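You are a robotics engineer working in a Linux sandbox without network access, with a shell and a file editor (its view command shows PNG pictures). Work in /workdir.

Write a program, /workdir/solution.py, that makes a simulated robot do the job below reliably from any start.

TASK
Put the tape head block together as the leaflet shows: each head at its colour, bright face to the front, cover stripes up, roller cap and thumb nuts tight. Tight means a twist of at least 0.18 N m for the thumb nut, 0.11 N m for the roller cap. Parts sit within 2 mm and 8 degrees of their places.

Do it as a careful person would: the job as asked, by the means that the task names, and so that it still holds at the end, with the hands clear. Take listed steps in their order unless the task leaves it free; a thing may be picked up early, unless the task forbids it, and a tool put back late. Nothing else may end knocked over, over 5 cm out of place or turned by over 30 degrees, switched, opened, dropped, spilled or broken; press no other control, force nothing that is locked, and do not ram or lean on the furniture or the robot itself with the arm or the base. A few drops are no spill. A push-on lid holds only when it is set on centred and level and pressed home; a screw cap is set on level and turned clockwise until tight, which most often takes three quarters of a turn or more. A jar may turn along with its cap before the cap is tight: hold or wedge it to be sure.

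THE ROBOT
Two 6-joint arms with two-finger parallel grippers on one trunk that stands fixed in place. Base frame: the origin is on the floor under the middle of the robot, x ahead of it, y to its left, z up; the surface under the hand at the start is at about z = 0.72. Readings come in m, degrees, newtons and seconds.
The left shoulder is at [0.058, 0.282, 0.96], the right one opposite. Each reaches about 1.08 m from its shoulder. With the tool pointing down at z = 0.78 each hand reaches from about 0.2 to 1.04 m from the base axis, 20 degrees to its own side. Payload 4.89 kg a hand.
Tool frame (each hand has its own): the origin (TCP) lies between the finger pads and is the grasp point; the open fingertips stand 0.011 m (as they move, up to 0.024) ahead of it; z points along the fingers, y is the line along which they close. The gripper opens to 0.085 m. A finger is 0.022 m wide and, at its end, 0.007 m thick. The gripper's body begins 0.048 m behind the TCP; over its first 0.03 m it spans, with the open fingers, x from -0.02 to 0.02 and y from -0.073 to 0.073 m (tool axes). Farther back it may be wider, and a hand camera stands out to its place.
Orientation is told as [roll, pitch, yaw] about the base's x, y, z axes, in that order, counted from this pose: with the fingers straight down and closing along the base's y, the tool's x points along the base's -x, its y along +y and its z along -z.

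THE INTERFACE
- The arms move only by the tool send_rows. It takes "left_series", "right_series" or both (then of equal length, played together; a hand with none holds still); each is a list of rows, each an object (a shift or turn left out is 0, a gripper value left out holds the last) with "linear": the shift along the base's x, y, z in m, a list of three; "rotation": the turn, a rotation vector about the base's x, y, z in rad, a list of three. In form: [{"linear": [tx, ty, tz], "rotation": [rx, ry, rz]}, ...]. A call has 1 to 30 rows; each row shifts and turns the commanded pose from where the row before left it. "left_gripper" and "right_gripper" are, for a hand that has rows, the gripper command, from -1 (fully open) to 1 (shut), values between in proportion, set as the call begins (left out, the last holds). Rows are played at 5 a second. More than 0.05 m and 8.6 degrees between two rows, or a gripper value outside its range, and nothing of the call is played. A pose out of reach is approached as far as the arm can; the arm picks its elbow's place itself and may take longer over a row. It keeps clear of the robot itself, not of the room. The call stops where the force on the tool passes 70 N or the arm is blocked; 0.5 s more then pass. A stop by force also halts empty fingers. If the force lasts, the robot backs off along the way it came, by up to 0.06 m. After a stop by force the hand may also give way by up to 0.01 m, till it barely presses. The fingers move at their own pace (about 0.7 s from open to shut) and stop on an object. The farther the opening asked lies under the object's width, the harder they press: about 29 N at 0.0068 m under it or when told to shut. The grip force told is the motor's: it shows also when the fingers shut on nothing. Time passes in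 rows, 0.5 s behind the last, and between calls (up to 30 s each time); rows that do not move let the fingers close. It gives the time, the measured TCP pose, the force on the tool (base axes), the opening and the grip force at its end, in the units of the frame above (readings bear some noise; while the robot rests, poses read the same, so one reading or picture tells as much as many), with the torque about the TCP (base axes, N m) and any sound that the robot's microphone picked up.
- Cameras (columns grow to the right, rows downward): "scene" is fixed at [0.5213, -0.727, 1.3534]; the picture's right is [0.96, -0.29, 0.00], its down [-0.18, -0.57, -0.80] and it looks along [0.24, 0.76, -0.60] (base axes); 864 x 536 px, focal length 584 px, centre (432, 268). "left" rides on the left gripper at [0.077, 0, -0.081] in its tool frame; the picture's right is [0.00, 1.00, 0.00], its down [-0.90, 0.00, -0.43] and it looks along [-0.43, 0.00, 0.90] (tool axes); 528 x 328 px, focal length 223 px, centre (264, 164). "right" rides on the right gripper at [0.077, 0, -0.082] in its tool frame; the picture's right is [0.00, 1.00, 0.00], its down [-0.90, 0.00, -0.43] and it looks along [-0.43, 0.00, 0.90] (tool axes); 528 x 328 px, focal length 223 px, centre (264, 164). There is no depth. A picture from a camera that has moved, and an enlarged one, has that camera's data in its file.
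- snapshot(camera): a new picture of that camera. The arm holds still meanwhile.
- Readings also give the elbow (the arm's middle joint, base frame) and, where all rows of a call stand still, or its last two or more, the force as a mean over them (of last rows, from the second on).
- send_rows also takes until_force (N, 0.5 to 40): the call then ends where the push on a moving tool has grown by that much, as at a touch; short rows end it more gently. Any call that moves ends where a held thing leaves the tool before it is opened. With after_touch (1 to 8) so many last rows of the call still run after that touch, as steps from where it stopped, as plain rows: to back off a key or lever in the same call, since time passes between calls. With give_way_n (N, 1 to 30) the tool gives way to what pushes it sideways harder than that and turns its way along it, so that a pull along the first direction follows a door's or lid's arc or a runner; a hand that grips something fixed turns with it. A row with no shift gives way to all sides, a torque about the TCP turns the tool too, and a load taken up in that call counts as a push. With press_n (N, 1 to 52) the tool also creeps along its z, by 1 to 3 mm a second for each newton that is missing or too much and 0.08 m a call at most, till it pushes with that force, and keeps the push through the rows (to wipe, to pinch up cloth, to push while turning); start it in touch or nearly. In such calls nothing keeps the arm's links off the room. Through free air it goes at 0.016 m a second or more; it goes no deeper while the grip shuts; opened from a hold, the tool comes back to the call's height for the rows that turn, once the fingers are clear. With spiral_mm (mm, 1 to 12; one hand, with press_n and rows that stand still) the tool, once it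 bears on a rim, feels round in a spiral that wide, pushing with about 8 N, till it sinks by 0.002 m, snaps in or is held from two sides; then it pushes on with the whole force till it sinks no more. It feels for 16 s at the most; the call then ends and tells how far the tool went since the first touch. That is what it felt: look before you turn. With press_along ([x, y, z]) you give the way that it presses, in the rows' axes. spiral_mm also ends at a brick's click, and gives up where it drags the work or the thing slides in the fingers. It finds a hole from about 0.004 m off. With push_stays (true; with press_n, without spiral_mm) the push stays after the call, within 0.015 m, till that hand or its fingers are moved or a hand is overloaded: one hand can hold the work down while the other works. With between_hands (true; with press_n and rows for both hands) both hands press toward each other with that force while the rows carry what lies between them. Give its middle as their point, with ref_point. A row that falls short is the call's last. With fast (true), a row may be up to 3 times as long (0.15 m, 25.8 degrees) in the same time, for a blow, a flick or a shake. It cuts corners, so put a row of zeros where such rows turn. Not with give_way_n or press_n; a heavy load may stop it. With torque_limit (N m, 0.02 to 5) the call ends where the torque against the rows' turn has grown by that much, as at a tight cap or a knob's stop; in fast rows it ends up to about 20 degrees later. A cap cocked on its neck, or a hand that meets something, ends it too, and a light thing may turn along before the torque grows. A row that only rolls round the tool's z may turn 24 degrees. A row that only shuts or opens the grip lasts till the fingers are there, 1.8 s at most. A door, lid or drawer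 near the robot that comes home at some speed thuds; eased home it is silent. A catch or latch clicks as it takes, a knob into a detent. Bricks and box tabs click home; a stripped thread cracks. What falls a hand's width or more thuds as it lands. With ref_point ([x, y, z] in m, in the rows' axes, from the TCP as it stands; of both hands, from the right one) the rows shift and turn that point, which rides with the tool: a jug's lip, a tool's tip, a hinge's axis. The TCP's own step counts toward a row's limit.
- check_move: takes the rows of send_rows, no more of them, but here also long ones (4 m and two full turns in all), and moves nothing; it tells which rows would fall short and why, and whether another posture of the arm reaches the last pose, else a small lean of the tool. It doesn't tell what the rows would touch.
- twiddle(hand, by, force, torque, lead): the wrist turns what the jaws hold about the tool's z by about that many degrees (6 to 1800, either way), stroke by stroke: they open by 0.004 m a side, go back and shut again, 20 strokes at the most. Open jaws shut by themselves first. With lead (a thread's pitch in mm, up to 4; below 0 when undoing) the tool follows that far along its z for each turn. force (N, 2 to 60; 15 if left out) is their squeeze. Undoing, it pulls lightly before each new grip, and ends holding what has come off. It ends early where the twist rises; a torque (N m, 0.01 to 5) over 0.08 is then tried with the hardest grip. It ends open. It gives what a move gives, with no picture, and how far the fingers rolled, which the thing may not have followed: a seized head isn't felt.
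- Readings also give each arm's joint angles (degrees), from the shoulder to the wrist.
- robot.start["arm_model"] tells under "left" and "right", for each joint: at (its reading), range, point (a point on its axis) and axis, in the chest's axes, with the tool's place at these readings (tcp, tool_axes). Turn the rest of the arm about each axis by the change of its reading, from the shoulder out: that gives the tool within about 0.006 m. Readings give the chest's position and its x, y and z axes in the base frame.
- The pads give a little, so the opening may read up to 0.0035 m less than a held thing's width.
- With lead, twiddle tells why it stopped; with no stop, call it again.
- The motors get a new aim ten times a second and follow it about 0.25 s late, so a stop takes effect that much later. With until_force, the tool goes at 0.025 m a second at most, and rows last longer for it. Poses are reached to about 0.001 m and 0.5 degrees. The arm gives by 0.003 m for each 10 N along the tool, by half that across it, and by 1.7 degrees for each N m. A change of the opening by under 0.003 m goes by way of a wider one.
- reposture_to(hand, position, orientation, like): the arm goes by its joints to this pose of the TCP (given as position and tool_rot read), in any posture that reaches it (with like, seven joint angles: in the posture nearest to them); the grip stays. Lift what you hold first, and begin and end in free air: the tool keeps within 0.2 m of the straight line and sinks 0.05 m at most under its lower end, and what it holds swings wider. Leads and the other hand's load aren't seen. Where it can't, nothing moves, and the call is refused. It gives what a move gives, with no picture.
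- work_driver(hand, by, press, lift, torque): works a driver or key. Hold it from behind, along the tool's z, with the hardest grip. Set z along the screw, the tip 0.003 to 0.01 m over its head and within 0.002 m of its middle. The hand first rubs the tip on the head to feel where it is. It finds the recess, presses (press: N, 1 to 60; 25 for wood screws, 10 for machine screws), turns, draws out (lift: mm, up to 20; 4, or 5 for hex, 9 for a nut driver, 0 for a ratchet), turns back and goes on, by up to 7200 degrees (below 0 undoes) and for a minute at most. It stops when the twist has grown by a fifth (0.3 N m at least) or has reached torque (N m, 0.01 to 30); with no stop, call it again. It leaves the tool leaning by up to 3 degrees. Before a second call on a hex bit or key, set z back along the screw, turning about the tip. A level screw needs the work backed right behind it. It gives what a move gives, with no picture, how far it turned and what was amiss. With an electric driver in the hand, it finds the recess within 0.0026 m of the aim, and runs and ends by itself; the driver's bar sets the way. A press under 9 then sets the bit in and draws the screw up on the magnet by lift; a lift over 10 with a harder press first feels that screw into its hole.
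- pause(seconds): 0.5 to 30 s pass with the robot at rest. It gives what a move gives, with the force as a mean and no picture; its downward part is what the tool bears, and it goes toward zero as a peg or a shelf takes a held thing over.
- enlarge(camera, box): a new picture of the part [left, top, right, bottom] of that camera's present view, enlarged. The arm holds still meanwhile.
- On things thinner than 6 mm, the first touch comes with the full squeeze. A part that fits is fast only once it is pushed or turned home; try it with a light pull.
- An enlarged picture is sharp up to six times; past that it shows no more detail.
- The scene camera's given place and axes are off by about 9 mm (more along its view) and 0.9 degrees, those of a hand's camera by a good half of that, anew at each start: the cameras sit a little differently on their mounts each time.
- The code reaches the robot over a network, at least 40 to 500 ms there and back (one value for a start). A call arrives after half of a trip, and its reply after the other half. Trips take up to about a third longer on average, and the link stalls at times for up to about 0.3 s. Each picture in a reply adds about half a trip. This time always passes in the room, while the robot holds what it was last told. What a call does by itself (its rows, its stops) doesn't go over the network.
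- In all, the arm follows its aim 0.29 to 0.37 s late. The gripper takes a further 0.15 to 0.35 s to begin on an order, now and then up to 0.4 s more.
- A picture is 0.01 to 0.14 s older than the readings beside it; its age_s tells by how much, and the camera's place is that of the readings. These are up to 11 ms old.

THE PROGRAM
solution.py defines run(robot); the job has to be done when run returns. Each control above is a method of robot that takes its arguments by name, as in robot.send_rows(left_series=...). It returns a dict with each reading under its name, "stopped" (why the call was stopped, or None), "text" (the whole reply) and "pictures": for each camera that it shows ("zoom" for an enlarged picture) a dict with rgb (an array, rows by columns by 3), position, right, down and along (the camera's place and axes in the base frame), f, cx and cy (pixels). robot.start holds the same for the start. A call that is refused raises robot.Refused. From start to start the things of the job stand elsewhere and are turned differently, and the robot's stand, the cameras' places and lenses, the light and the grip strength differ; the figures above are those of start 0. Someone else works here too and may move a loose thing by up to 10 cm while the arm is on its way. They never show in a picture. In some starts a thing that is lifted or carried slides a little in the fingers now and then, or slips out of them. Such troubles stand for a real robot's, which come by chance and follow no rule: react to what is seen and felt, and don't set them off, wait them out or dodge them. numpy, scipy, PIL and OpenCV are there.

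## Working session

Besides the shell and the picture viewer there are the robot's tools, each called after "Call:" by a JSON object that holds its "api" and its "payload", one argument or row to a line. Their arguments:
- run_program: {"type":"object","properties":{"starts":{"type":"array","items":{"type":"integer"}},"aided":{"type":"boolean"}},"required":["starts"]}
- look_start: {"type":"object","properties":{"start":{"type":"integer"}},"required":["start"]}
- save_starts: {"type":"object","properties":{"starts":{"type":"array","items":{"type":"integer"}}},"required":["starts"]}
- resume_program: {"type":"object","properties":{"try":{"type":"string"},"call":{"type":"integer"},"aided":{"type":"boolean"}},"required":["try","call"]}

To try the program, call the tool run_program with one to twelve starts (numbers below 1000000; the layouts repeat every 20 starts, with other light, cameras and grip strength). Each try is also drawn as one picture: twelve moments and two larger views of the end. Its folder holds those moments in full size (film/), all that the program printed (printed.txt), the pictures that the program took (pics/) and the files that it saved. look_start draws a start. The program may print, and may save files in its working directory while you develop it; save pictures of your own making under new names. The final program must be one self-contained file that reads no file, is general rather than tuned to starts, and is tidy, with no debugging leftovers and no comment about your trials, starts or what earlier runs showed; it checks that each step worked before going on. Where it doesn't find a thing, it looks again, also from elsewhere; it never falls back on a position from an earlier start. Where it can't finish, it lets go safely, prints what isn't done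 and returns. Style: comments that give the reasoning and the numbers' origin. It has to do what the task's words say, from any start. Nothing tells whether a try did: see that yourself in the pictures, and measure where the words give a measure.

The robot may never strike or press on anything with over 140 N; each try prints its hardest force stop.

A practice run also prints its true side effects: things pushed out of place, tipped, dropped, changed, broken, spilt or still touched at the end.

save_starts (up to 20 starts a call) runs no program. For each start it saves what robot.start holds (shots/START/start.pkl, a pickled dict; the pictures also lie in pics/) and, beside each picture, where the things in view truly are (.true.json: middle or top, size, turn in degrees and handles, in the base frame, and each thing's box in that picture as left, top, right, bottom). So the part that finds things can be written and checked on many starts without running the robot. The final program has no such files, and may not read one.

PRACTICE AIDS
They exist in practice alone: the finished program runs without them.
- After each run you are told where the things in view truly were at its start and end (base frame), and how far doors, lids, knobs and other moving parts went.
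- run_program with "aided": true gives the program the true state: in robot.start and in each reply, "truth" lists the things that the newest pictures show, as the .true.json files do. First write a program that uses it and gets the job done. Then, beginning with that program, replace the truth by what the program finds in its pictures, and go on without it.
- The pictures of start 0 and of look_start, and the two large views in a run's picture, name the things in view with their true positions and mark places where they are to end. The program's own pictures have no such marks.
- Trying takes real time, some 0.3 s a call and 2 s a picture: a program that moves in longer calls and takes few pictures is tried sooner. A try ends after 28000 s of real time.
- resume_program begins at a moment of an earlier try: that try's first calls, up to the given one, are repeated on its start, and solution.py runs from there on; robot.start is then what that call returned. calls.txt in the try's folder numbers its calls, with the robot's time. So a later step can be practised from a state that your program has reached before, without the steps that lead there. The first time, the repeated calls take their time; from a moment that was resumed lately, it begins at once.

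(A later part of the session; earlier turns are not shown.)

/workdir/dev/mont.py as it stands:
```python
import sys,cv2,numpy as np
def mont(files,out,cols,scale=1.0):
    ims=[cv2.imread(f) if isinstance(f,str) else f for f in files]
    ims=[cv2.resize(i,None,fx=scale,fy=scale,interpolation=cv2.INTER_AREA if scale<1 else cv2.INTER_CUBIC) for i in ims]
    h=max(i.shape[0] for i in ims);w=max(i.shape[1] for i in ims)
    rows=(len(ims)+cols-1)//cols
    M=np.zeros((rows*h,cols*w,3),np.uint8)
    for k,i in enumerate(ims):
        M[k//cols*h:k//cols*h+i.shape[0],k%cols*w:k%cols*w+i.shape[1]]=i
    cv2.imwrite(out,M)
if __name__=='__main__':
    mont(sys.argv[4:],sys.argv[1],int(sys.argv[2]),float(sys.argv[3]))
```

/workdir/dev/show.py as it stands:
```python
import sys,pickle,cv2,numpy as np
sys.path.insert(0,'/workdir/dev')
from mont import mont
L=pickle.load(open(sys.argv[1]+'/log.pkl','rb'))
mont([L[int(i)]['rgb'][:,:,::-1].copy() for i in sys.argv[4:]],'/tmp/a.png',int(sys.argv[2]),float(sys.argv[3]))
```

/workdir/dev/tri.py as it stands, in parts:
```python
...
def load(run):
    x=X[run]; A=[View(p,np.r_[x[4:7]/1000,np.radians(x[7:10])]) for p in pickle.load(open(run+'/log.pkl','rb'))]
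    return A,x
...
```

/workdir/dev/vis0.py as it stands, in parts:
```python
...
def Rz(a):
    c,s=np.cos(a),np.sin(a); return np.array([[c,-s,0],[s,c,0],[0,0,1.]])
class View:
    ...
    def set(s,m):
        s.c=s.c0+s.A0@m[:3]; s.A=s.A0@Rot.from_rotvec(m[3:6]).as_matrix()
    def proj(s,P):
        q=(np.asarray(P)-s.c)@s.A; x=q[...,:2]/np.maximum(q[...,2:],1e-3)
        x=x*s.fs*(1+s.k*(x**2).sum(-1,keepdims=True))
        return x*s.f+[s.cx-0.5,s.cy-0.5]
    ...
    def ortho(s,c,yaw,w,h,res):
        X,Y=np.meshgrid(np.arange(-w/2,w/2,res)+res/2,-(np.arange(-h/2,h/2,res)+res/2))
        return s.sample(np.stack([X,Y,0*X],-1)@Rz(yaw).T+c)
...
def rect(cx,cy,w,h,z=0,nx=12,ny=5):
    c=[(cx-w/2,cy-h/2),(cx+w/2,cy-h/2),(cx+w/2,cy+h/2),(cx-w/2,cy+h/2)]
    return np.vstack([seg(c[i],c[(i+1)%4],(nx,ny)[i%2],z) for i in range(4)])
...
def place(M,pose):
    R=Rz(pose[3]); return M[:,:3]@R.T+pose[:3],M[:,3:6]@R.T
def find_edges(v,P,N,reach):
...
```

Call:
{"api": "run_program", "payload": {
  "starts": [5,7,16,17,11,18,21,32],
  "aided": true
}}

```text
start 5: the program ran to its end; ended at 97 s after 78 calls; force stops 0; side effects: none; picture: runs/005_start5/film.png
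truly, at the start (base frame, m): head plate middle [0.766, -0.113, 0.758], turned 11.0 degrees; erase head middle [0.91, 0.163, 0.743], turned -96.0 degrees; record head middle [0.91, 0.306, 0.743], turned 85.0 degrees; playback head middle [0.909, 0.246, 0.743], turned 176.0 degrees; guide roller middle [0.864, 0.323, 0.741], turned -161.0 degrees; spacer pillar middle [1.008, -0.413, 0.736], turned -147.0 degrees; guide roller middle [0.843, 0.246, 0.741], turned -96.0 degrees; spacer pillar middle [0.841, -0.504, 0.728], turned -3.0 degrees; pinch roller middle [0.836, 0.173, 0.739], turned -96.0 degrees; head cover middle [0.924, -0.363, 0.744], turned -90.0 degrees; thumb nut middle [0.811, -0.303, 0.737], turned 150.0 degrees; thumb nut middle [0.814, -0.409, 0.737], turned -94.0 degrees; roller cap middle [0.863, -0.433, 0.737], turned -90.0 degrees; head parts board middle [0.868, -0.363, 0.731], turned -90.0 degrees
truly, at the end (base frame, m): head plate middle [0.766, -0.113, 0.758], turned 11.0 degrees; erase head middle [0.91, 0.163, 0.743], turned -96.0 degrees; record head middle [0.91, 0.306, 0.743], turned 85.0 degrees; playback head middle [0.909, 0.246, 0.743], turned 176.0 degrees; guide roller middle [0.864, 0.323, 0.741], turned -161.0 degrees; spacer pillar middle [1.008, -0.413, 0.736], turned -147.0 degrees; guide roller middle [0.843, 0.246, 0.741], turned -96.0 degrees; spacer pillar middle [0.841, -0.504, 0.728], turned -3.0 degrees; pinch roller middle [0.836, 0.173, 0.739], turned -96.0 degrees; head cover middle [0.924, -0.363, 0.744], turned -90.0 degrees; thumb nut middle [0.811, -0.303, 0.737], turned 150.0 degrees; thumb nut middle [0.814, -0.409, 0.737], turned -94.0 degrees; roller cap middle [0.863, -0.433, 0.737], turned -90.0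 degrees; head parts board middle [0.868, -0.363, 0.731], turned -90.0 degrees

start 7: the program ran to its end; ended at 90 s after 78 calls; force stops 0; side effects: none; picture: runs/005_start7/film.png
truly, at the start (base frame, m): head plate middle [0.721, 0.076, 0.758], turned -177.0 degrees; erase head middle [0.785, 0.235, 0.743], turned -86.0 degrees; record head middle [0.775, 0.374, 0.743], turned -86.0 degrees; playback head middle [0.768, 0.306, 0.743], turned 142.0 degrees; guide roller middle [0.7, 0.369, 0.741], turned -86.0 degrees; spacer pillar middle [0.602, -0.063, 0.736], turned 60.0 degrees; guide roller middle [0.705, 0.304, 0.741], turned -86.0 degrees; spacer pillar middle [0.702, -0.24, 0.746], turned -99.0 degrees; pinch roller middle [0.71, 0.231, 0.739], turned -86.0 degrees; head cover middle [0.771, -0.326, 0.744], turned -91.0 degrees; thumb nut middle [0.658, -0.284, 0.737], turned -91.0 degrees; thumb nut middle [0.656, -0.354, 0.737], turned -91.0 degrees; roller cap middle [0.693, -0.393, 0.737], turned -94.0 degrees; head parts board middle [0.74, 0.302, 0.725], turned -86.0 degrees; yellow jack plug middle [0.858, 0.339, 0.727], turned 180.0 degrees; yellow jack plug middle [0.893, 0.339, 0.727], turned 180.0 degrees
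truly, at the end (base frame, m): head plate middle [0.721, 0.076, 0.758], turned -177.0 degrees; erase head middle [0.785, 0.235, 0.743], turned -86.0 degrees; record head middle [0.775, 0.374, 0.743], turned -86.0 degrees; playback head middle [0.768, 0.306, 0.743], turned 142.0 degrees; guide roller middle [0.7, 0.369, 0.741], turned -86.0 degrees; spacer pillar middle [0.602, -0.063, 0.736], turned 60.0 degrees; guide roller middle [0.705, 0.304, 0.741], turned -86.0 degrees; spacer pillar middle [0.702, -0.24, 0.746], turned -99.0 degrees; pinch roller middle [0.71, 0.231, 0.739], turned -86.0 degrees; head cover middle [0.771, -0.326, 0.744], turned -91.0 degrees; thumb nut middle [0.658, -0.284, 0.737], turned -91.0 degrees; thumb nut middle [0.656, -0.354, 0.737], turned -91.0 degrees; roller cap middle [0.693, -0.393, 0.737], turned -94.0 degrees; head parts board middle [0.715, -0.325, 0.731], turned -91.0 degrees; head parts board middle [0.74, 0.302, 0.725], turned -86.0 degrees; yellow jack plug middle [0.858, 0.339, 0.727], turned 180.0 degrees

start 16: the program ran to its end; ended at 96 s after 78 calls; force stops 0; side effects: none; picture: runs/005_start16/film.png
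truly, at the start (base frame, m): head plate middle [0.745, -0.014, 0.758], turned -76.0 degrees; erase head middle [0.773, 0.215, 0.743], turned -94.0 degrees; record head middle [0.782, 0.355, 0.743], turned -94.0 degrees; playback head middle [0.777, 0.285, 0.743], turned -94.0 degrees; guide roller middle [0.707, 0.36, 0.741], turned -94.0 degrees; spacer pillar middle [0.626, -0.426, 0.728], turned -93.0 degrees; guide roller middle [0.69, 0.29, 0.741], turned 26.0 degrees; spacer pillar middle [0.618, -0.057, 0.736], turned -72.0 degrees; pinch roller middle [0.705, 0.209, 0.739], turned -44.0 degrees; head cover middle [0.791, -0.325, 0.744], turned -93.0 degrees; thumb nut middle [0.679, -0.28, 0.737], turned -93.0 degrees; thumb nut middle [0.675, -0.35, 0.737], turned -93.0 degrees; roller cap middle [0.726, -0.392, 0.737], turned -93.0 degrees; head parts board middle [0.737, 0.288, 0.725], turned -94.0 degrees; head parts board middle [0.735, -0.323, 0.731], turned -93.0 degrees; yellow jack plug middle [0.858, 0.339, 0.727], turned 180.0 degrees
truly, at the end (base frame, m): head plate middle [0.745, -0.014, 0.758], turned -76.0 degrees; erase head middle [0.773, 0.215, 0.743], turned -94.0 degrees; record head middle [0.782, 0.355, 0.743], turned -94.0 degrees; playback head middle [0.777, 0.285, 0.743], turned -94.0 degrees; guide roller middle [0.707, 0.36, 0.741], turned -94.0 degrees; spacer pillar middle [0.626, -0.426, 0.728], turned -93.0 degrees; guide roller middle [0.69, 0.29, 0.741], turned 26.0 degrees; spacer pillar middle [0.618, -0.057, 0.736], turned -72.0 degrees; pinch roller middle [0.705, 0.209, 0.739], turned -44.0 degrees; head cover middle [0.791, -0.325, 0.744], turned -93.0 degrees; thumb nut middle [0.679, -0.28, 0.737], turned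 -93.0 degrees; thumb nut middle [0.675, -0.35, 0.737], turned -93.0 degrees; roller cap middle [0.726, -0.392, 0.737], turned -93.0 degrees; head parts board middle [0.735, -0.323, 0.731], turned -93.0 degrees; head parts board middle [0.737, 0.288, 0.725], turned -94.0 degrees; yellow jack plug middle [0.858, 0.339, 0.727], turned 180.0 degrees

start 17: the program ran to its end; ended at 98 s after 78 calls; force stops 0; side effects: none; picture: runs/005_start17/film.png
truly, at the start (base frame, m): head plate middle [0.764, 0.041, 0.758], turned 76.0 degrees; erase head middle [0.695, 0.268, 0.743], turned -95.0 degrees; record head middle [0.706, 0.407, 0.743], turned -95.0 degrees; playback head middle [0.7, 0.337, 0.743], turned -95.0 degrees; guide roller middle [0.645, 0.393, 0.741], turned -62.0 degrees; spacer pillar middle [0.535, -0.301, 0.736], turned 42.0 degrees; guide roller middle [0.643, 0.347, 0.741], turned -78.0 degrees; spacer pillar middle [0.671, -0.408, 0.728], turned 3.0 degrees; pinch roller middle [0.62, 0.276, 0.739], turned -95.0 degrees; head cover middle [0.737, -0.257, 0.744], turned -85.0 degrees; thumb nut middle [0.62, -0.226, 0.737], turned -85.0 degrees; thumb nut middle [0.626, -0.296, 0.737], turned -85.0 degrees; roller cap middle [0.682, -0.332, 0.737], turned -85.0 degrees; head parts board middle [0.681, -0.262, 0.731], turned -85.0 degrees; head parts board middle [0.66, 0.341, 0.725], turned -95.0 degrees
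truly, at the end (base frame, m): head plate middle [0.764, 0.041, 0.758], turned 76.0 degrees; erase head middle [0.695, 0.268, 0.743], turned -95.0 degrees; record head middle [0.706, 0.407, 0.743], turned -95.0 degrees; playback head middle [0.7, 0.337, 0.743], turned -95.0 degrees; guide roller middle [0.645, 0.393, 0.741], turned -62.0 degrees; spacer pillar middle [0.535, -0.301, 0.736], turned 42.0 degrees; guide roller middle [0.643, 0.347, 0.741], turned -78.0 degrees; spacer pillar middle [0.671, -0.408, 0.728], turned 3.0 degrees; pinch roller middle [0.62, 0.276, 0.739], turned -95.0 degrees; head cover middle [0.737, -0.257, 0.744], turned -85.0 degrees; thumb nut middle [0.62, -0.226, 0.737], turned -85.0 degrees; thumb nut middle [0.626, -0.296, 0.737], turned -85.0 degrees; roller cap middle [0.682, -0.332, 0.737], turned -85.0 degrees; head parts board middle [0.66, 0.341, 0.725], turned -95.0 degrees; head parts board middle [0.681, -0.262, 0.731], turned -85.0 degrees; yellow jack plug middle [0.808, 0.389, 0.727], turned 180.0 degrees

start 11: the program ran to its end; ended at 124 s after 78 calls; force stops 0; side effects: none; picture: runs/005_start11/film.png
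truly, at the start (base frame, m): head plate middle [0.759, -0.126, 0.758], turned -178.0 degrees; erase head middle [0.817, 0.196, 0.743], turned -92.0 degrees; record head middle [0.823, 0.336, 0.743], turned -92.0 degrees; playback head middle [0.827, 0.254, 0.743], turned 50.0 degrees; guide roller middle [0.748, 0.339, 0.741], turned -92.0 degrees; spacer pillar middle [0.658, -0.322, 0.736], turned -29.0 degrees; guide roller middle [0.745, 0.274, 0.741], turned -92.0 degrees; spacer pillar middle [0.702, -0.255, 0.746], turned 124.0 degrees; pinch roller middle [0.748, 0.186, 0.739], turned -147.0 degrees; head cover middle [0.834, -0.368, 0.744], turned -93.0 degrees; thumb nut middle [0.724, -0.34, 0.737], turned 169.0 degrees; thumb nut middle [0.718, -0.392, 0.737], turned -93.0 degrees; roller cap middle [0.769, -0.434, 0.737], turned -93.0 degrees; head parts board middle [0.778, -0.365, 0.731], turned -93.0 degrees; head parts board middle [0.78, 0.268, 0.725], turned -92.0 degrees
truly, at the end (base frame, m): head plate middle [0.759, -0.126, 0.758], turned -178.0 degrees; erase head middle [0.817, 0.196, 0.743], turned -92.0 degrees; record head middle [0.823, 0.336, 0.743], turned -92.0 degrees; playback head middle [0.827, 0.254, 0.743], turned 50.0 degrees; guide roller middle [0.748, 0.339, 0.741], turned -92.0 degrees; spacer pillar middle [0.658, -0.322, 0.736], turned -29.0 degrees; guide roller middle [0.745, 0.274, 0.741], turned -92.0 degrees; spacer pillar middle [0.702, -0.255, 0.746], turned 124.0 degrees; pinch roller middle [0.748, 0.186, 0.739], turned -147.0 degrees; head cover middle [0.834, -0.368, 0.744], turned -93.0 degrees; thumb nut middle [0.724, -0.34, 0.737], turned 169.0 degrees; thumb nut middle [0.718, -0.392, 0.737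], turned -93.0 degrees; roller cap middle [0.769, -0.434, 0.737], turned -93.0 degrees; head parts board middle [0.778, -0.365, 0.731], turned -93.0 degrees

start 18: the program ran to its end; ended at 118 s after 78 calls; force stops 0; side effects: none; picture: runs/005_start18/film.png
truly, at the start (base frame, m): head plate middle [0.756, 0.003, 0.758], turned -170.0 degrees; erase head middle [0.915, 0.164, 0.743], turned -98.0 degrees; record head middle [0.926, 0.315, 0.743], turned 108.0 degrees; playback head middle [0.924, 0.234, 0.743], turned -98.0 degrees; guide roller middle [0.881, 0.324, 0.741], turned -146.0 degrees; spacer pillar middle [1.004, -0.061, 0.736], turned 157.0 degrees; guide roller middle [0.85, 0.249, 0.741], turned -98.0 degrees; spacer pillar middle [0.995, -0.151, 0.736], turned -37.0 degrees; pinch roller middle [0.84, 0.177, 0.739], turned -98.0 degrees; head cover middle [0.938, -0.37, 0.744], turned -97.0 degrees; thumb nut middle [0.812, -0.328, 0.737], turned -107.0 degrees; thumb nut middle [0.821, -0.386, 0.737], turned -97.0 degrees; roller cap middle [0.869, -0.432, 0.737], turned -97.0 degrees; head parts board middle [0.884, 0.239, 0.725], turned -98.0 degrees; head parts board middle [0.882, -0.363, 0.731], turned -97.0 degrees; yellow jack plug middle [1.008, 0.289, 0.727], turned 180.0 degrees
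truly, at the end (base frame, m): head plate middle [0.756, 0.003, 0.758], turned -170.0 degrees; erase head middle [0.915, 0.164, 0.743], turned -98.0 degrees; record head middle [0.926, 0.315, 0.743], turned 108.0 degrees; playback head middle [0.924, 0.234, 0.743], turned -98.0 degrees; guide roller middle [0.881, 0.324, 0.741], turned -146.0 degrees; spacer pillar middle [1.004, -0.061, 0.736], turned 157.0 degrees; guide roller middle [0.85, 0.249, 0.741], turned -98.0 degrees; spacer pillar middle [0.995, -0.151, 0.736], turned -37.0 degrees; pinch roller middle [0.84, 0.177, 0.739], turned -98.0 degrees; head cover middle [0.938, -0.37, 0.744], turned -97.0 degrees; thumb nut middle [0.812, -0.328, 0.737], turned -107.0 degrees; thumb nut middle [0.821, -0.386, 0.737], turned -97.0 degrees; roller cap middle [0.869, -0.432, 0.737], turned -97.0 degrees

start 21: the program ran to its end; ended at 88 s after 78 calls; force stops 0; side effects: none; picture: runs/005_start21/film.png
truly, at the start (base frame, m): head plate middle [0.715, 0.004, 0.758], turned -92.0 degrees; erase head middle [0.714, 0.21, 0.743], turned -4.0 degrees; record head middle [0.716, 0.349, 0.743], turned -64.0 degrees; playback head middle [0.722, 0.298, 0.743], turned -95.0 degrees; guide roller middle [0.653, 0.374, 0.741], turned -95.0 degrees; spacer pillar middle [0.58, -0.119, 0.736], turned -72.0 degrees; guide roller middle [0.648, 0.309, 0.741], turned -95.0 degrees; spacer pillar middle [0.79, -0.301, 0.736], turned 140.0 degrees; pinch roller middle [0.639, 0.223, 0.739], turned 31.0 degrees; head cover middle [0.723, -0.333, 0.744], turned -90.0 degrees; thumb nut middle [0.593, -0.309, 0.737], turned -26.0 degrees; thumb nut middle [0.609, -0.363, 0.737], turned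 -90.0 degrees; roller cap middle [0.662, -0.383, 0.737], turned 28.0 degrees; head parts board middle [0.667, -0.333, 0.731], turned -90.0 degrees; head parts board middle [0.682, 0.301, 0.725], turned -95.0 degrees; yellow jack plug middle [0.808, 0.339, 0.727], turned 180.0 degrees
truly, at the end (base frame, m): head plate middle [0.715, 0.004, 0.758], turned -92.0 degrees; erase head middle [0.714, 0.21, 0.743], turned -4.0 degrees; record head middle [0.716, 0.349, 0.743], turned -64.0 degrees; playback head middle [0.722, 0.298, 0.743], turned -95.0 degrees; guide roller middle [0.653, 0.374, 0.741], turned -95.0 degrees; spacer pillar middle [0.58, -0.119, 0.736], turned -72.0 degrees; guide roller middle [0.648, 0.309, 0.741], turned -95.0 degrees; spacer pillar middle [0.79, -0.301, 0.736], turned 140.0 degrees; pinch roller middle [0.639, 0.223, 0.739], turned 31.0 degrees; head cover middle [0.723, -0.333, 0.744], turned -90.0 degrees; thumb nut middle [0.593, -0.309, 0.737], turned -26.0 degrees; thumb nut middle [0.609, -0.363, 0.737], turned -90.0 degrees; roller cap middle [0.662, -0.383, 0.737], turned 28.0 degrees; head parts board middle [0.667, -0.333, 0.731], turned -90.0 degrees; head parts board middle [0.682, 0.301, 0.725], turned -95.0 degrees; yellow jack plug middle [0.808, 0.339, 0.727], turned 180.0 degrees

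start 32: the program ran to its end; ended at 135 s after 78 calls; force stops 0; side effects: none; picture: runs/005_start32/film.png
truly, at the start (base frame, m): head plate middle [0.732, 0.067, 0.758], turned -166.0 degrees; erase head middle [0.834, 0.262, 0.743], turned -88.0 degrees; record head middle [0.83, 0.402, 0.743], turned -88.0 degrees; playback head middle [0.832, 0.332, 0.743], turned -88.0 degrees; guide roller middle [0.755, 0.4, 0.741], turned -88.0 degrees; spacer pillar middle [0.933, -0.255, 0.736], turned 111.0 degrees; guide roller middle [0.756, 0.335, 0.741], turned -88.0 degrees; spacer pillar middle [0.652, -0.34, 0.736], turned 171.0 degrees; pinch roller middle [0.758, 0.262, 0.739], turned -88.0 degrees; head cover middle [0.827, -0.266, 0.744], turned -90.0 degrees; thumb nut middle [0.713, -0.226, 0.737], turned -90.0 degrees; thumb nut middle [0.713, -0.296, 0.737], turned -90.0 degrees; roller cap middle [0.767, -0.336, 0.737], turned -90.0 degrees; head parts board middle [0.771, -0.266, 0.731], turned -90.0 degrees; head parts board middle [0.792, 0.331, 0.725], turned -88.0 degrees; yellow jack plug middle [0.908, 0.389, 0.727], turned 180.0 degrees
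truly, at the end (base frame, m): head plate middle [0.732, 0.067, 0.758], turned -166.0 degrees; erase head middle [0.834, 0.262, 0.743], turned -88.0 degrees; record head middle [0.83, 0.402, 0.743], turned -88.0 degrees; playback head middle [0.832, 0.332, 0.743], turned -88.0 degrees; guide roller middle [0.755, 0.4, 0.741], turned -88.0 degrees; spacer pillar middle [0.933, -0.255, 0.736], turned 111.0 degrees; guide roller middle [0.756, 0.335, 0.741], turned -88.0 degrees; spacer pillar middle [0.652, -0.34, 0.736], turned 171.0 degrees; pinch roller middle [0.758, 0.262, 0.739], turned -88.0 degrees; head cover middle [0.827, -0.266, 0.744], turned -90.0 degrees; thumb nut middle [0.713, -0.226, 0.737], turned -90.0 degrees; thumb nut middle [0.713, -0.296, 0.737], turned -90.0 degrees; roller cap middle [0.767, -0.336, 0.737], turned -90.0 degrees; head parts board middle [0.792, 0.331, 0.725], turned -88.0 degrees; head parts board middle [0.771, -0.266, 0.731], turned -90.0 degrees
```

```bash
cd /workdir; ls -l --time-style=full-iso runs/005*/log.pkl; grep '>>' runs/005*/trace.txt | cut -c1-400; df -h . ; python3 - <<'E'
import json,glob
for f in sorted(glob.glob('runs/005*/truth.json')):
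    T=json.load(open(f)); print(f,len(T),[ (t['name'],t['centre'],t.get('size'),t.get('yaw')) for t in T if 'leaf' in t['name'] or 'shirt' in t['name'] or 'table' in t['name']])
E
```

```text
-rw-r--r-- 1 agent agent 22886512 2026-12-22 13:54:58.873524072 +0000 runs/005_start11/log.pkl
-rw-r--r-- 1 agent agent 22886512 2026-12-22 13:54:26.069522688 +0000 runs/005_start16/log.pkl
-rw-r--r-- 1 agent agent 22886514 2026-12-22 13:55:16.421524812 +0000 runs/005_start17/log.pkl
-rw-r--r-- 1 agent agent 22886517 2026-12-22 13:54:48.433523632 +0000 runs/005_start18/log.pkl
-rw-r--r-- 1 agent agent 22886515 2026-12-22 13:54:25.017522644 +0000 runs/005_start21/log.pkl
-rw-r--r-- 1 agent agent 22886515 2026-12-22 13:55:37.637525707 +0000 runs/005_start32/log.pkl
-rw-r--r-- 1 agent agent 22886512 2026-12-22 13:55:21.065525008 +0000 runs/005_start5/log.pkl
-rw-r--r-- 1 agent agent 22886515 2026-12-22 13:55:08.445524476 +0000 runs/005_start7/log.pkl
runs/005_start11/trace.txt:   >> ['left hand out of reach, approached as far as the arm can: row 3 (row 3: joint 3 at its end (1 is at the shoulder); short by 0.017 m and 2.0 degrees)']
runs/005_start16/trace.txt:   >> ['left hand out of reach, approached as far as the arm can: row 4 (row 4: joint 3 at its end (1 is at the shoulder); short by 0.03 m and 4.0 degrees)']
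runs/005_start16/trace.txt:   >> ['right hand out of reach, approached as far as the arm can: row 4 (row 4: joint 3 at its end (1 is at the shoulder); short by 0.023 m and 3.0 degrees)']
runs/005_start17/trace.txt:   >> ['right hand out of reach, approached as far as the arm can: row 4 (row 4: joint 3 at its end (1 is at the shoulder); short by 0.015 m and 2.0 degrees)']
runs/005_start18/trace.txt:   >> ['left hand out of reach, approached as far as the arm can: row 4 (row 4: joint 3 at its end (1 is at the shoulder); short by 0.028 m and 4.0 degrees)']
runs/005_start18/trace.txt:   >> ['right hand out of reach, approached as far as the arm can: row 4 (row 4: joint 3 at its end (1 is at the shoulder); short by 0.03 m and 0.0 degrees)']
runs/005_start32/trace.txt:   >> ['right hand out of reach, approached as far as the arm can: row 4 (row 4: joint 3 at its end (1 is at the shoulder); short by 0.013 m and 2.0 degrees)']
runs/005_start5/trace.txt:   >> ['left hand out of reach, approached as far as the arm can: row 3 (row 3: joint 3 at its end (1 is at the shoulder); short by 0.016 m and 2.0 degrees)']
runs/005_start5/trace.txt:   >> ['right hand out of reach, approached as far as the arm can: row 8 (row 8: joint 3 at its end (1 is at the shoulder); short by 0.005 m and 0.0 degrees)']
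Filesystem      Size  Used Avail Use% Mounted on
/dev/vda        252G  1.8G   80G   3% /
runs/005_start11/truth.json 18 [('teal band t-shirt', [1.074, -0.46, 0.755], None, None)]
runs/005_start16/truth.json 19 [('teal band t-shirt', [1.024, -0.41, 0.755], None, None)]
runs/005_start17/truth.json 19 [('teal band t-shirt', [0.974, -0.36, 0.755], None, None)]
runs/005_start18/truth.json 17 []
runs/005_start21/truth.json 19 [('teal band t-shirt', [0.974, -0.41, 0.755], None, None)]
runs/005_start32/truth.json 18 [('teal band t-shirt', [1.074, -0.36, 0.755], None, None)]
runs/005_start5/truth.json 17 []
runs/005_start7/truth.json 18 []
```

```bash
cd /workdir; grep -A3 '>>' runs/005_start18/trace.txt | cut -c1-150; python3 dev/show.py runs/005_start16 4 0.9 0 1 2 3 4 5 6 7 8 9 20 21 22 23 24 25; python3 - <<'E'
import sys; sys.path.insert(0,'dev')
from vis0 import *; from mont import mont
import glob
ims=[]
for s in (5,7,16,17,11,18,21,32):
    L=pickle.load(open(f'runs/005_start{s}/log.pkl','rb'))
    L=sorted([p for p in L if 'thing' in p],key=lambda p:p['tag'])
    ims+=[p['rgb'][:,100:428,::-1].copy() for p in L]
mont(ims,'/tmp/b.png',12,0.5)
E
```

```text
   >> ['left hand out of reach, approached as far as the arm can: row 4 (row 4: joint 3 at its end (1 is at the shoulder); short by 0.028 m and 4.0 de
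left move [ 0.7824 -0.0265  0.9042] err [-15.7   7.3  22.1] [-0.29 -3.8  -0.1 ] F [-0.4, -0.5, -0.1] M [0.0, -0.02, 0.02] open 0.0852 0.0 stop None t 
shot 21 left plate [94, 63, 424, 268] 356.6 272.0 161.6 (328, 528, 3) real 1.3
left move [ 0.7176 -0.0265  0.8483] err [-16.    5.7  23.3] [-0.1  -3.6  -0.23] F [0.3, 0.4, -0.1] M [0.0, 0.01, -0.01] open 0.0852 0.0 stop None t 33
--
   >> ['right hand out of reach, approached as far as the arm can: row 4 (row 4: joint 3 at its end (1 is at the shoulder); short by 0.03 m and 0.0 de
right move [ 1.004 -0.061  0.835] err [-113.6   28.3   18.2] [ 0.2 -0.1  0.1] F [0.2, -0.5, -0.1] M [0.01, 0.01, -0.02] open 0.0852 0.1 stop None t 98
shot 38 right spacer pillar [173, 197, 305, 279] 891.5 364.0 -132.0 (328, 528, 3) real 1.2
right move [ 0.995 -0.151  0.835] err [-111.5   27.4   18.6] [ 0.2 -0.2  0.1] F [-0.8, -0.6, 0.9] M [0.02, 0.03, -0.03] open 0.0852 0.1 stop None t 10
```

View /tmp/a.png

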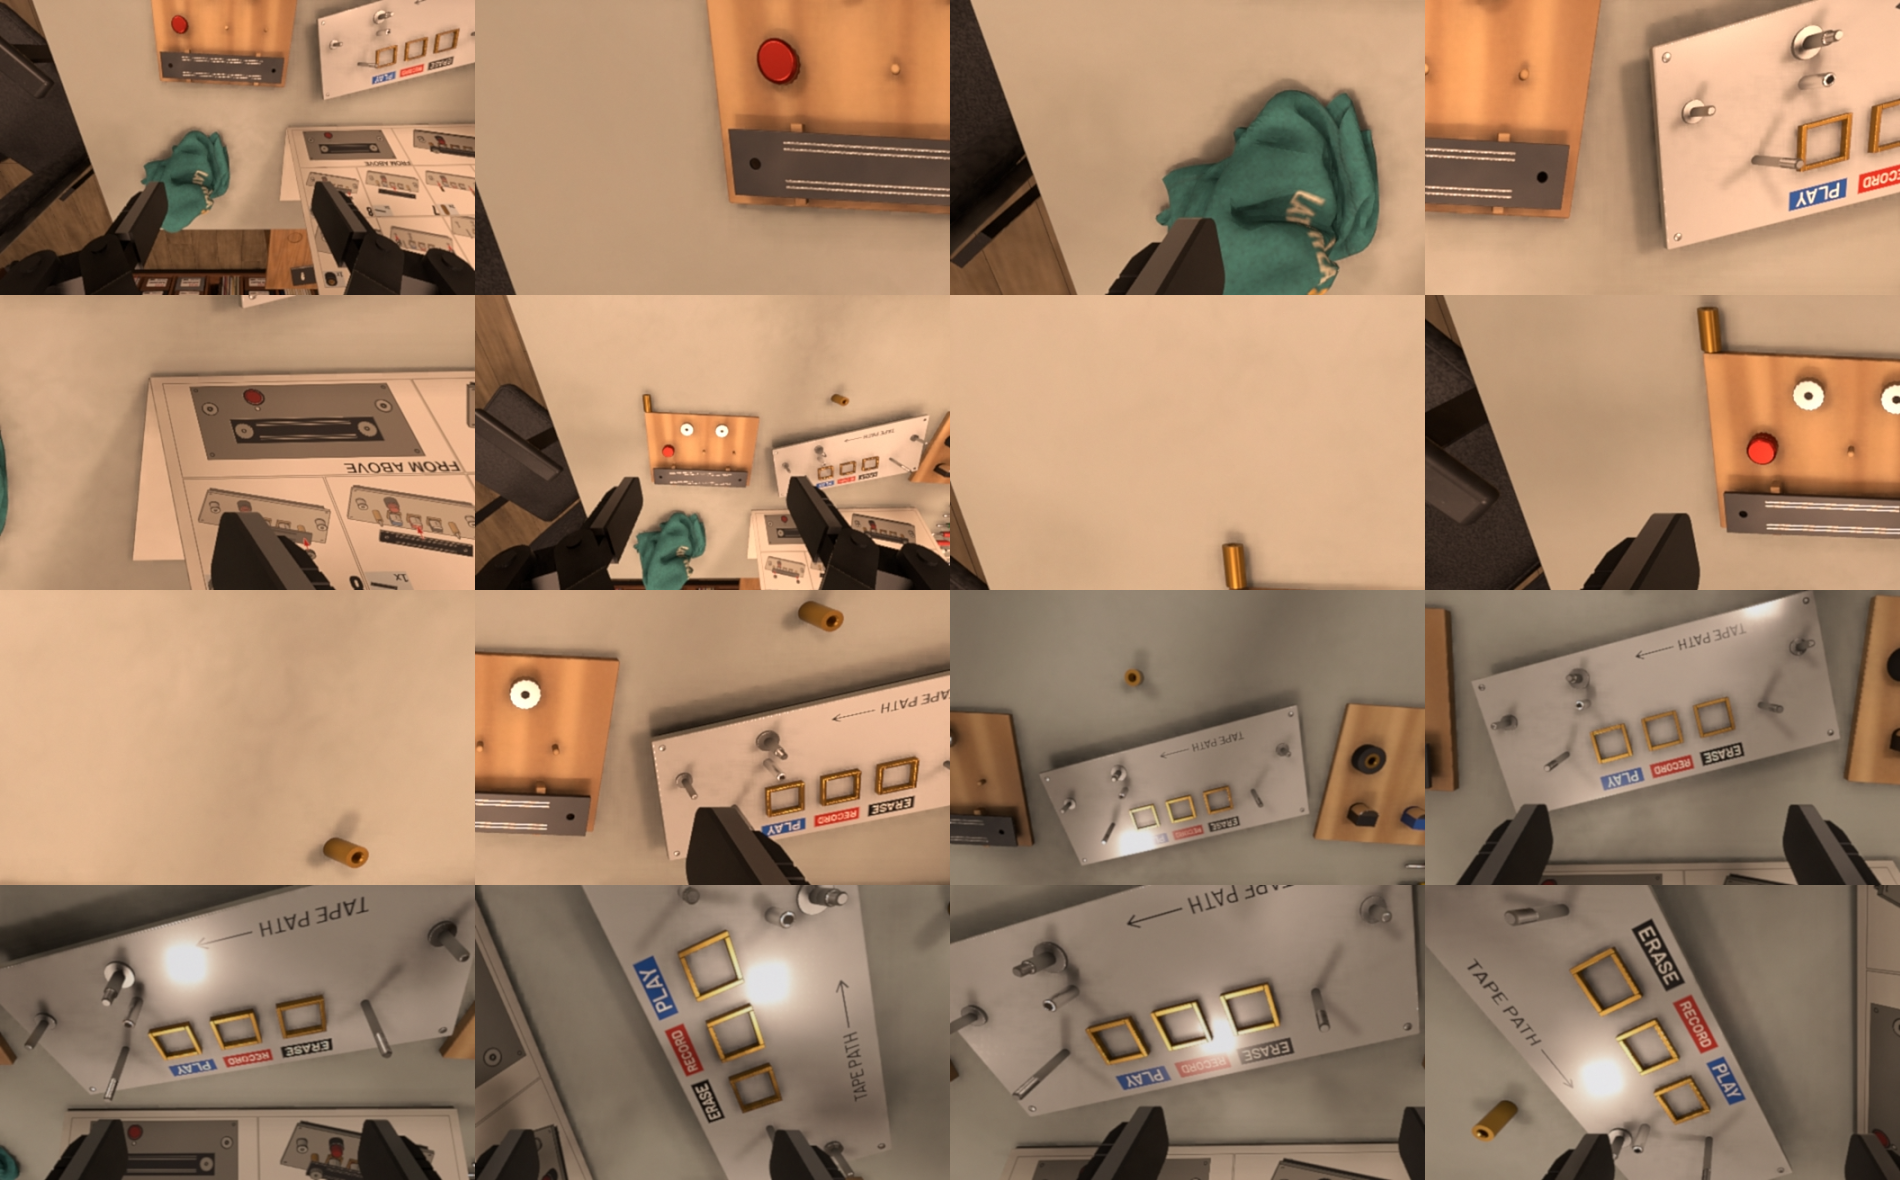

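View /tmp/b.png

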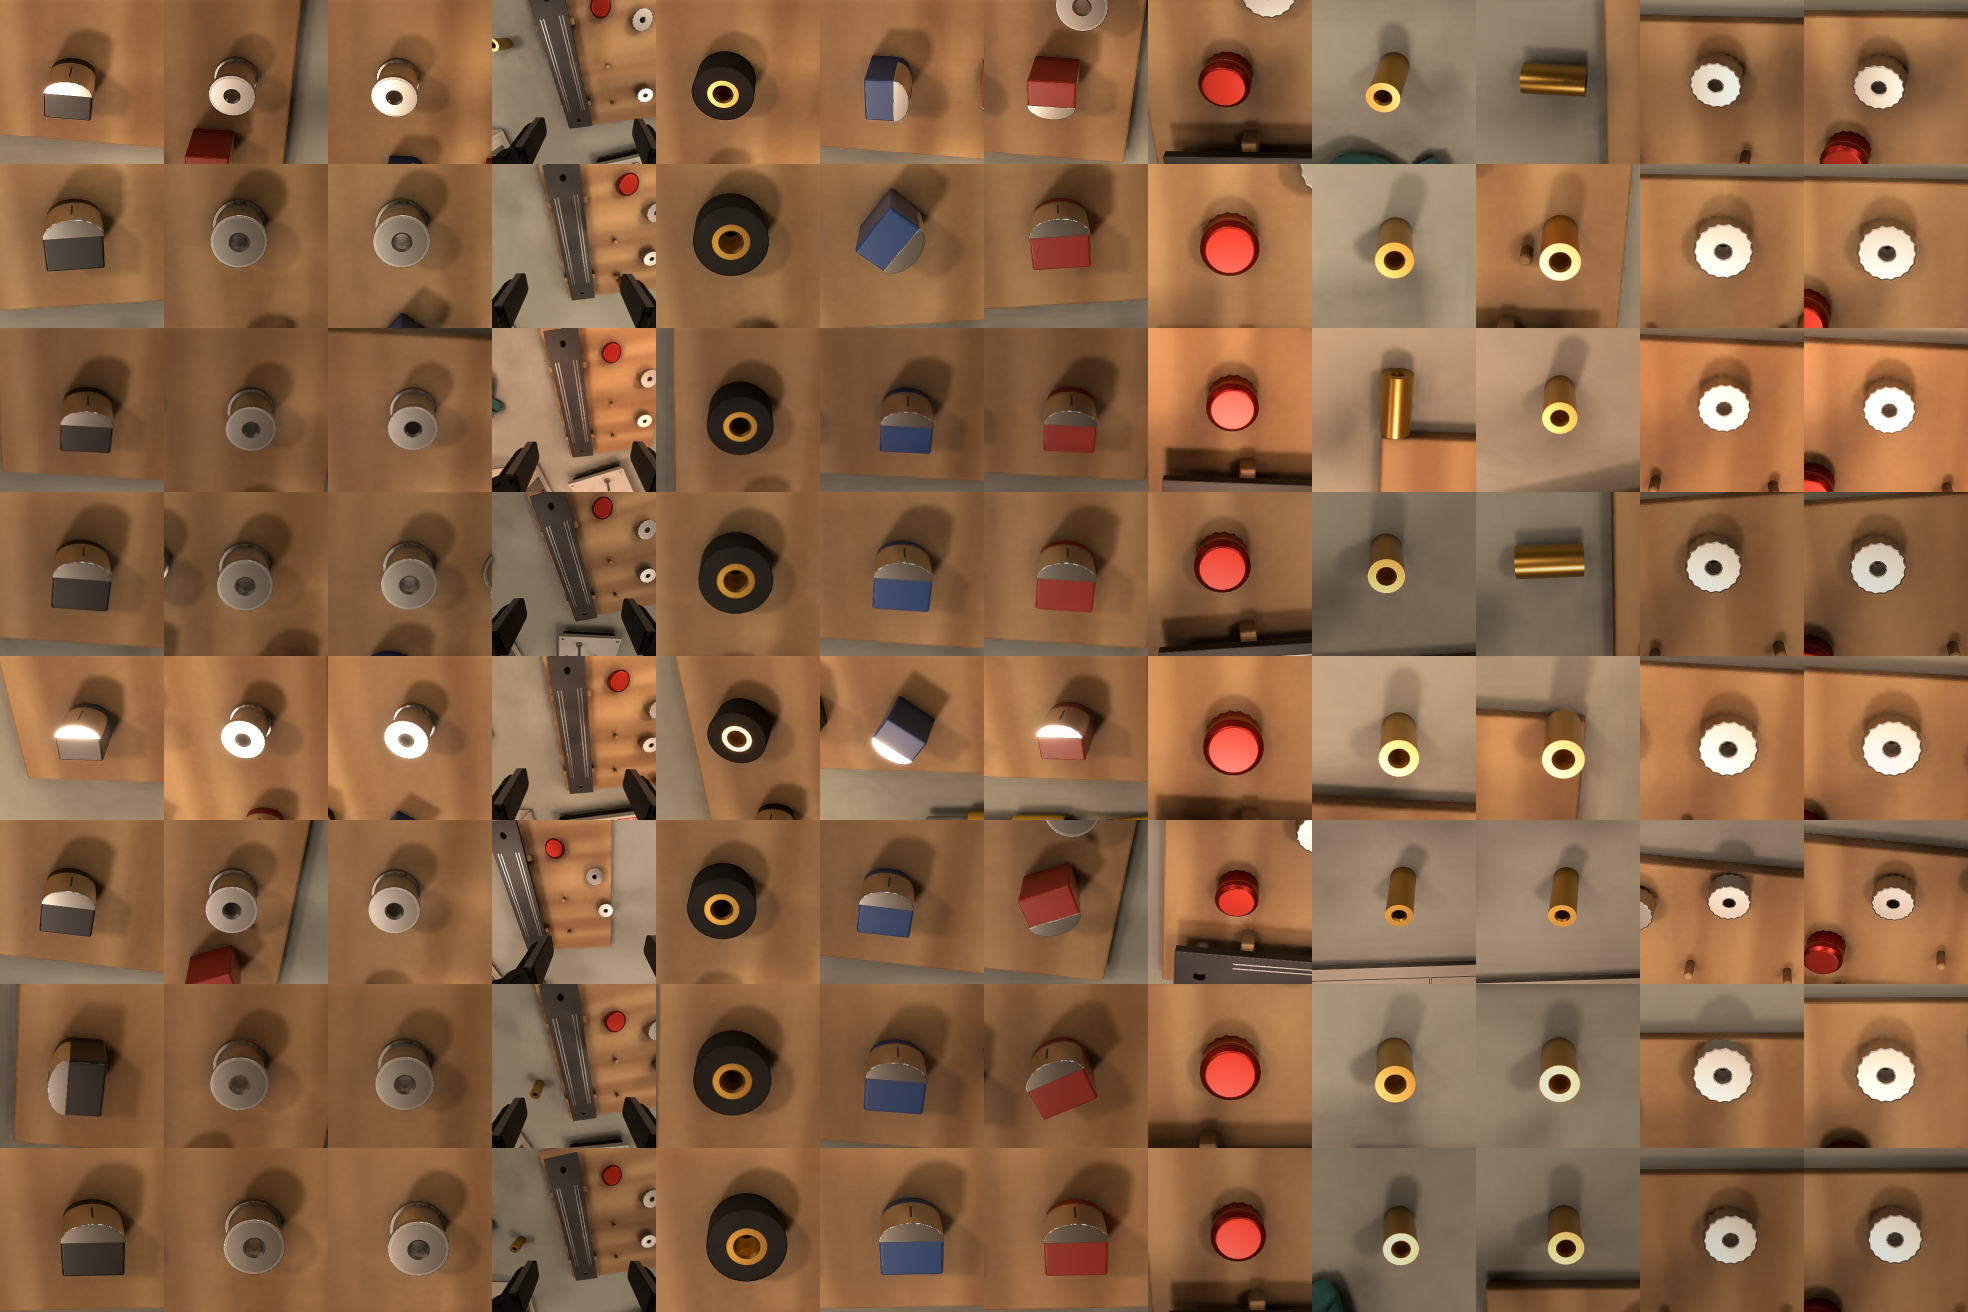

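```bash
cd /workdir; mkdir -p src; cat > dev/meas.py <<'E'
import sys; sys.path.insert(0,'dev')
from vis0 import *; from mont import mont
import json
np.set_printoptions(suppress=True,precision=2,linewidth=170)
M=np.vstack([rect(i*46,52,38,13,0,16,6) for i in (-1,0,1)]); MO=np.vstack([M,rect(0,0,299,129,0,50,22)])
crops={}
for s in (5,7,16,17,11,18,21,32):
    L=pickle.load(open(f'runs/005_start{s}/log.pkl','rb')); T=json.load(open(f'runs/005_start{s}/truth.json'))
    t=[t for t in T if t['name']=='head plate'][0]
    for h in ('left','right'):
        A=[View(p) for p in L if p['hand']==h]
        off=np.array([v.c0-v.p['R']@[0.0768,0,-0.081 if h=='left' else -0.0819]-v.p['tcp'] for v in A])
        for v in A: v.c0=v.c0-off.mean(0)
        V=[v for v in A if v.p['tag'] in('plate','find')]
        x=np.r_[t['centre'][0]*1000,t['centre'][1]*1000,748,t['yaw'],np.zeros(7)]; x0=x.copy()
        def setx(x,M):
            for v in A: v.set(np.r_[x[4:7]/1000,np.radians(x[7:10])]); v.fs=1+x[10]/100
            return place(M,np.r_[x[:3]/1000,np.radians(x[3])])
        for it,reach in enumerate([.012,.010,.008,.006,.004,.003,.002,.001,.0007]):
            m=MO if it<6 else M
            P,N=setx(x,m); E=[find_edges(v,P,N,reach) for v in V]
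            def res(y):
                P,N=setx(y,m)
                return np.concatenate([((v.proj(P)-e[0])*e[1]).sum(1)[e[2]] for v,e in zip(V,E)]+[[y[10]*(10 if it<6 else .1)]])
            r=least_squares(res,x,loss='cauchy',f_scale=max(.3,reach*300)); x=r.x
        print(s,h,'off',off.mean(0)*1000,off.std(0)*1000,'fit',x-x0,np.median(abs(r.fun)).round(3))
        setx(x,M)
        for v in A:
            if 'thing' in v.p:
                q=v.p['thing']; c=np.r_[q['centre'][:2],q['foot_top_z'][1]]
                if q['name']=='head cover':
                    c=c+Rz(np.radians(q['yaw']))@[0.088,0,0]
                im=v.ortho(c,np.radians(q['yaw']),.044,.044,.0001)[:,:,::-1].copy(); n=440
                for k in range(-20,21,5):
                    p=int(n/2+k/.1); col=(0,255,0) if k else (255,255,0)
                    for u in range(0,n,10): im[p,u:u+2]=col; im[u:u+2,p]=col
                crops.setdefault(q['name'],[]).append(im)
mont([crops[n][i] for n,i in (('erase head',7),('playback head',1),('record head',5),('guide roller',14),('pinch roller',7),('roller cap',6),('thumb nut',12),('spacer pillar',12),('head cover',1),('head cover',3),('roller cap',5),('thumb nut',6))],'/tmp/a.png',4)
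E
python3 dev/meas.py
```

```text
5 left off [-1.54 -0.51 -0.06] [0.12 0.24 0.39] fit [ 0.22  0.17 -0.32 -0.59  4.11 -3.47  1.51 -0.13  0.39 -0.01  0.21] 0.101
5 right off [-0.13  0.13 -0.16] [0.28 0.16 0.19] fit [ 0.36  0.52  0.23 -0.39  5.23 -0.86 -9.21 -0.03 -0.44 -0.79  0.33] 0.108
7 left off [ 1.37  0.86 -0.02] [0.23 0.17 0.22] fit [-0.42  0.26  0.02  0.33  0.29  4.8  -2.5  -0.22  0.77 -0.17  0.2 ] 0.097
7 right off [-0.02 -0.12  0.06] [0.2  0.21 0.18] fit [-0.33  0.48 -0.03  0.4  -0.18  1.03  0.21  0.41 -0.21 -0.25  0.06] 0.108
16 left off [-0.83  1.07 -0.  ] [0.17 0.17 0.18] fit [ 0.11  0.31 -0.2   0.47 -0.68 -2.31 -0.59  0.61 -0.35 -0.03  0.11] 0.15
16 right off [-0.11  0.19 -0.04] [0.18 0.27 0.15] fit [ 0.19  0.02  0.63  0.17 -1.4   2.74 -0.22 -0.07  0.12  0.42 -0.15] 0.108
17 left off [-1.9  -0.22 -0.09] [0.16 0.24 0.3 ] fit [-0.1   0.72  0.02 -0.21  0.04 -0.61 -5.42 -0.11  0.15 -0.04 -0.21] 0.126
17 right off [-0.22  0.04  0.17] [0.18 0.15 0.21] fit [-0.02  0.94  0.32 -0.11  3.77  5.41  3.48  0.1   0.03 -0.23  0.05] 0.061
11 left off [0.59 1.22 0.15] [0.13 0.16 0.19] fit [ 0.18  0.41 -0.55 -0.04 -2.74  2.79  6.69 -0.13  0.04  0.19 -0.27] 0.111
11 right off [ 0.03  0.09 -0.07] [0.14 0.18 0.2 ] fit [ 0.02  0.24  0.22 -0.21 -2.55 -1.14  3.58  0.41  0.08 -0.33 -0.02] 0.103
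18 left off [-1.77 -0.88 -0.05] [0.16 0.26 0.12] fit [ 0.29  0.23 -0.23  0.44  5.53  2.19  4.3   0.45  0.23 -0.14  0.08] 0.073
18 right off [-0.21  0.16  0.11] [0.12 0.25 0.15] fit [ 0.17  0.26  0.21  0.23 -5.07  2.33 -2.78 -0.08  0.25  0.12  0.46] 0.108
21 left off [0.66 0.95 0.21] [0.13 0.17 0.14] fit [ 0.35 -0.26 -0.4   0.33  2.07 -2.86  3.05  0.22  0.2  -0.24 -0.24] 0.135
21 right off [-0.1  -0.03 -0.1 ] [0.15 0.11 0.13] fit [ 0.39 -0.47  0.5   0.42 -1.5  -2.86  4.82 -0.31  0.27  0.17 -0.14] 0.115
32 left off [-0.45  1.45  0.15] [0.2  0.15 0.15] fit [ 0.62 -0.1  -0.33 -0.39 -3.64 -4.45 11.14 -0.46  0.13 -0.1   0.07] 0.073
32 right off [-0.1   0.18  0.  ] [0.15 0.14 0.16] fit [ 0.69 -0.26  0.11 -0.54 -3.05 -0.71 -3.32  0.36 -0.18 -0.09 -0.16] 0.088
```

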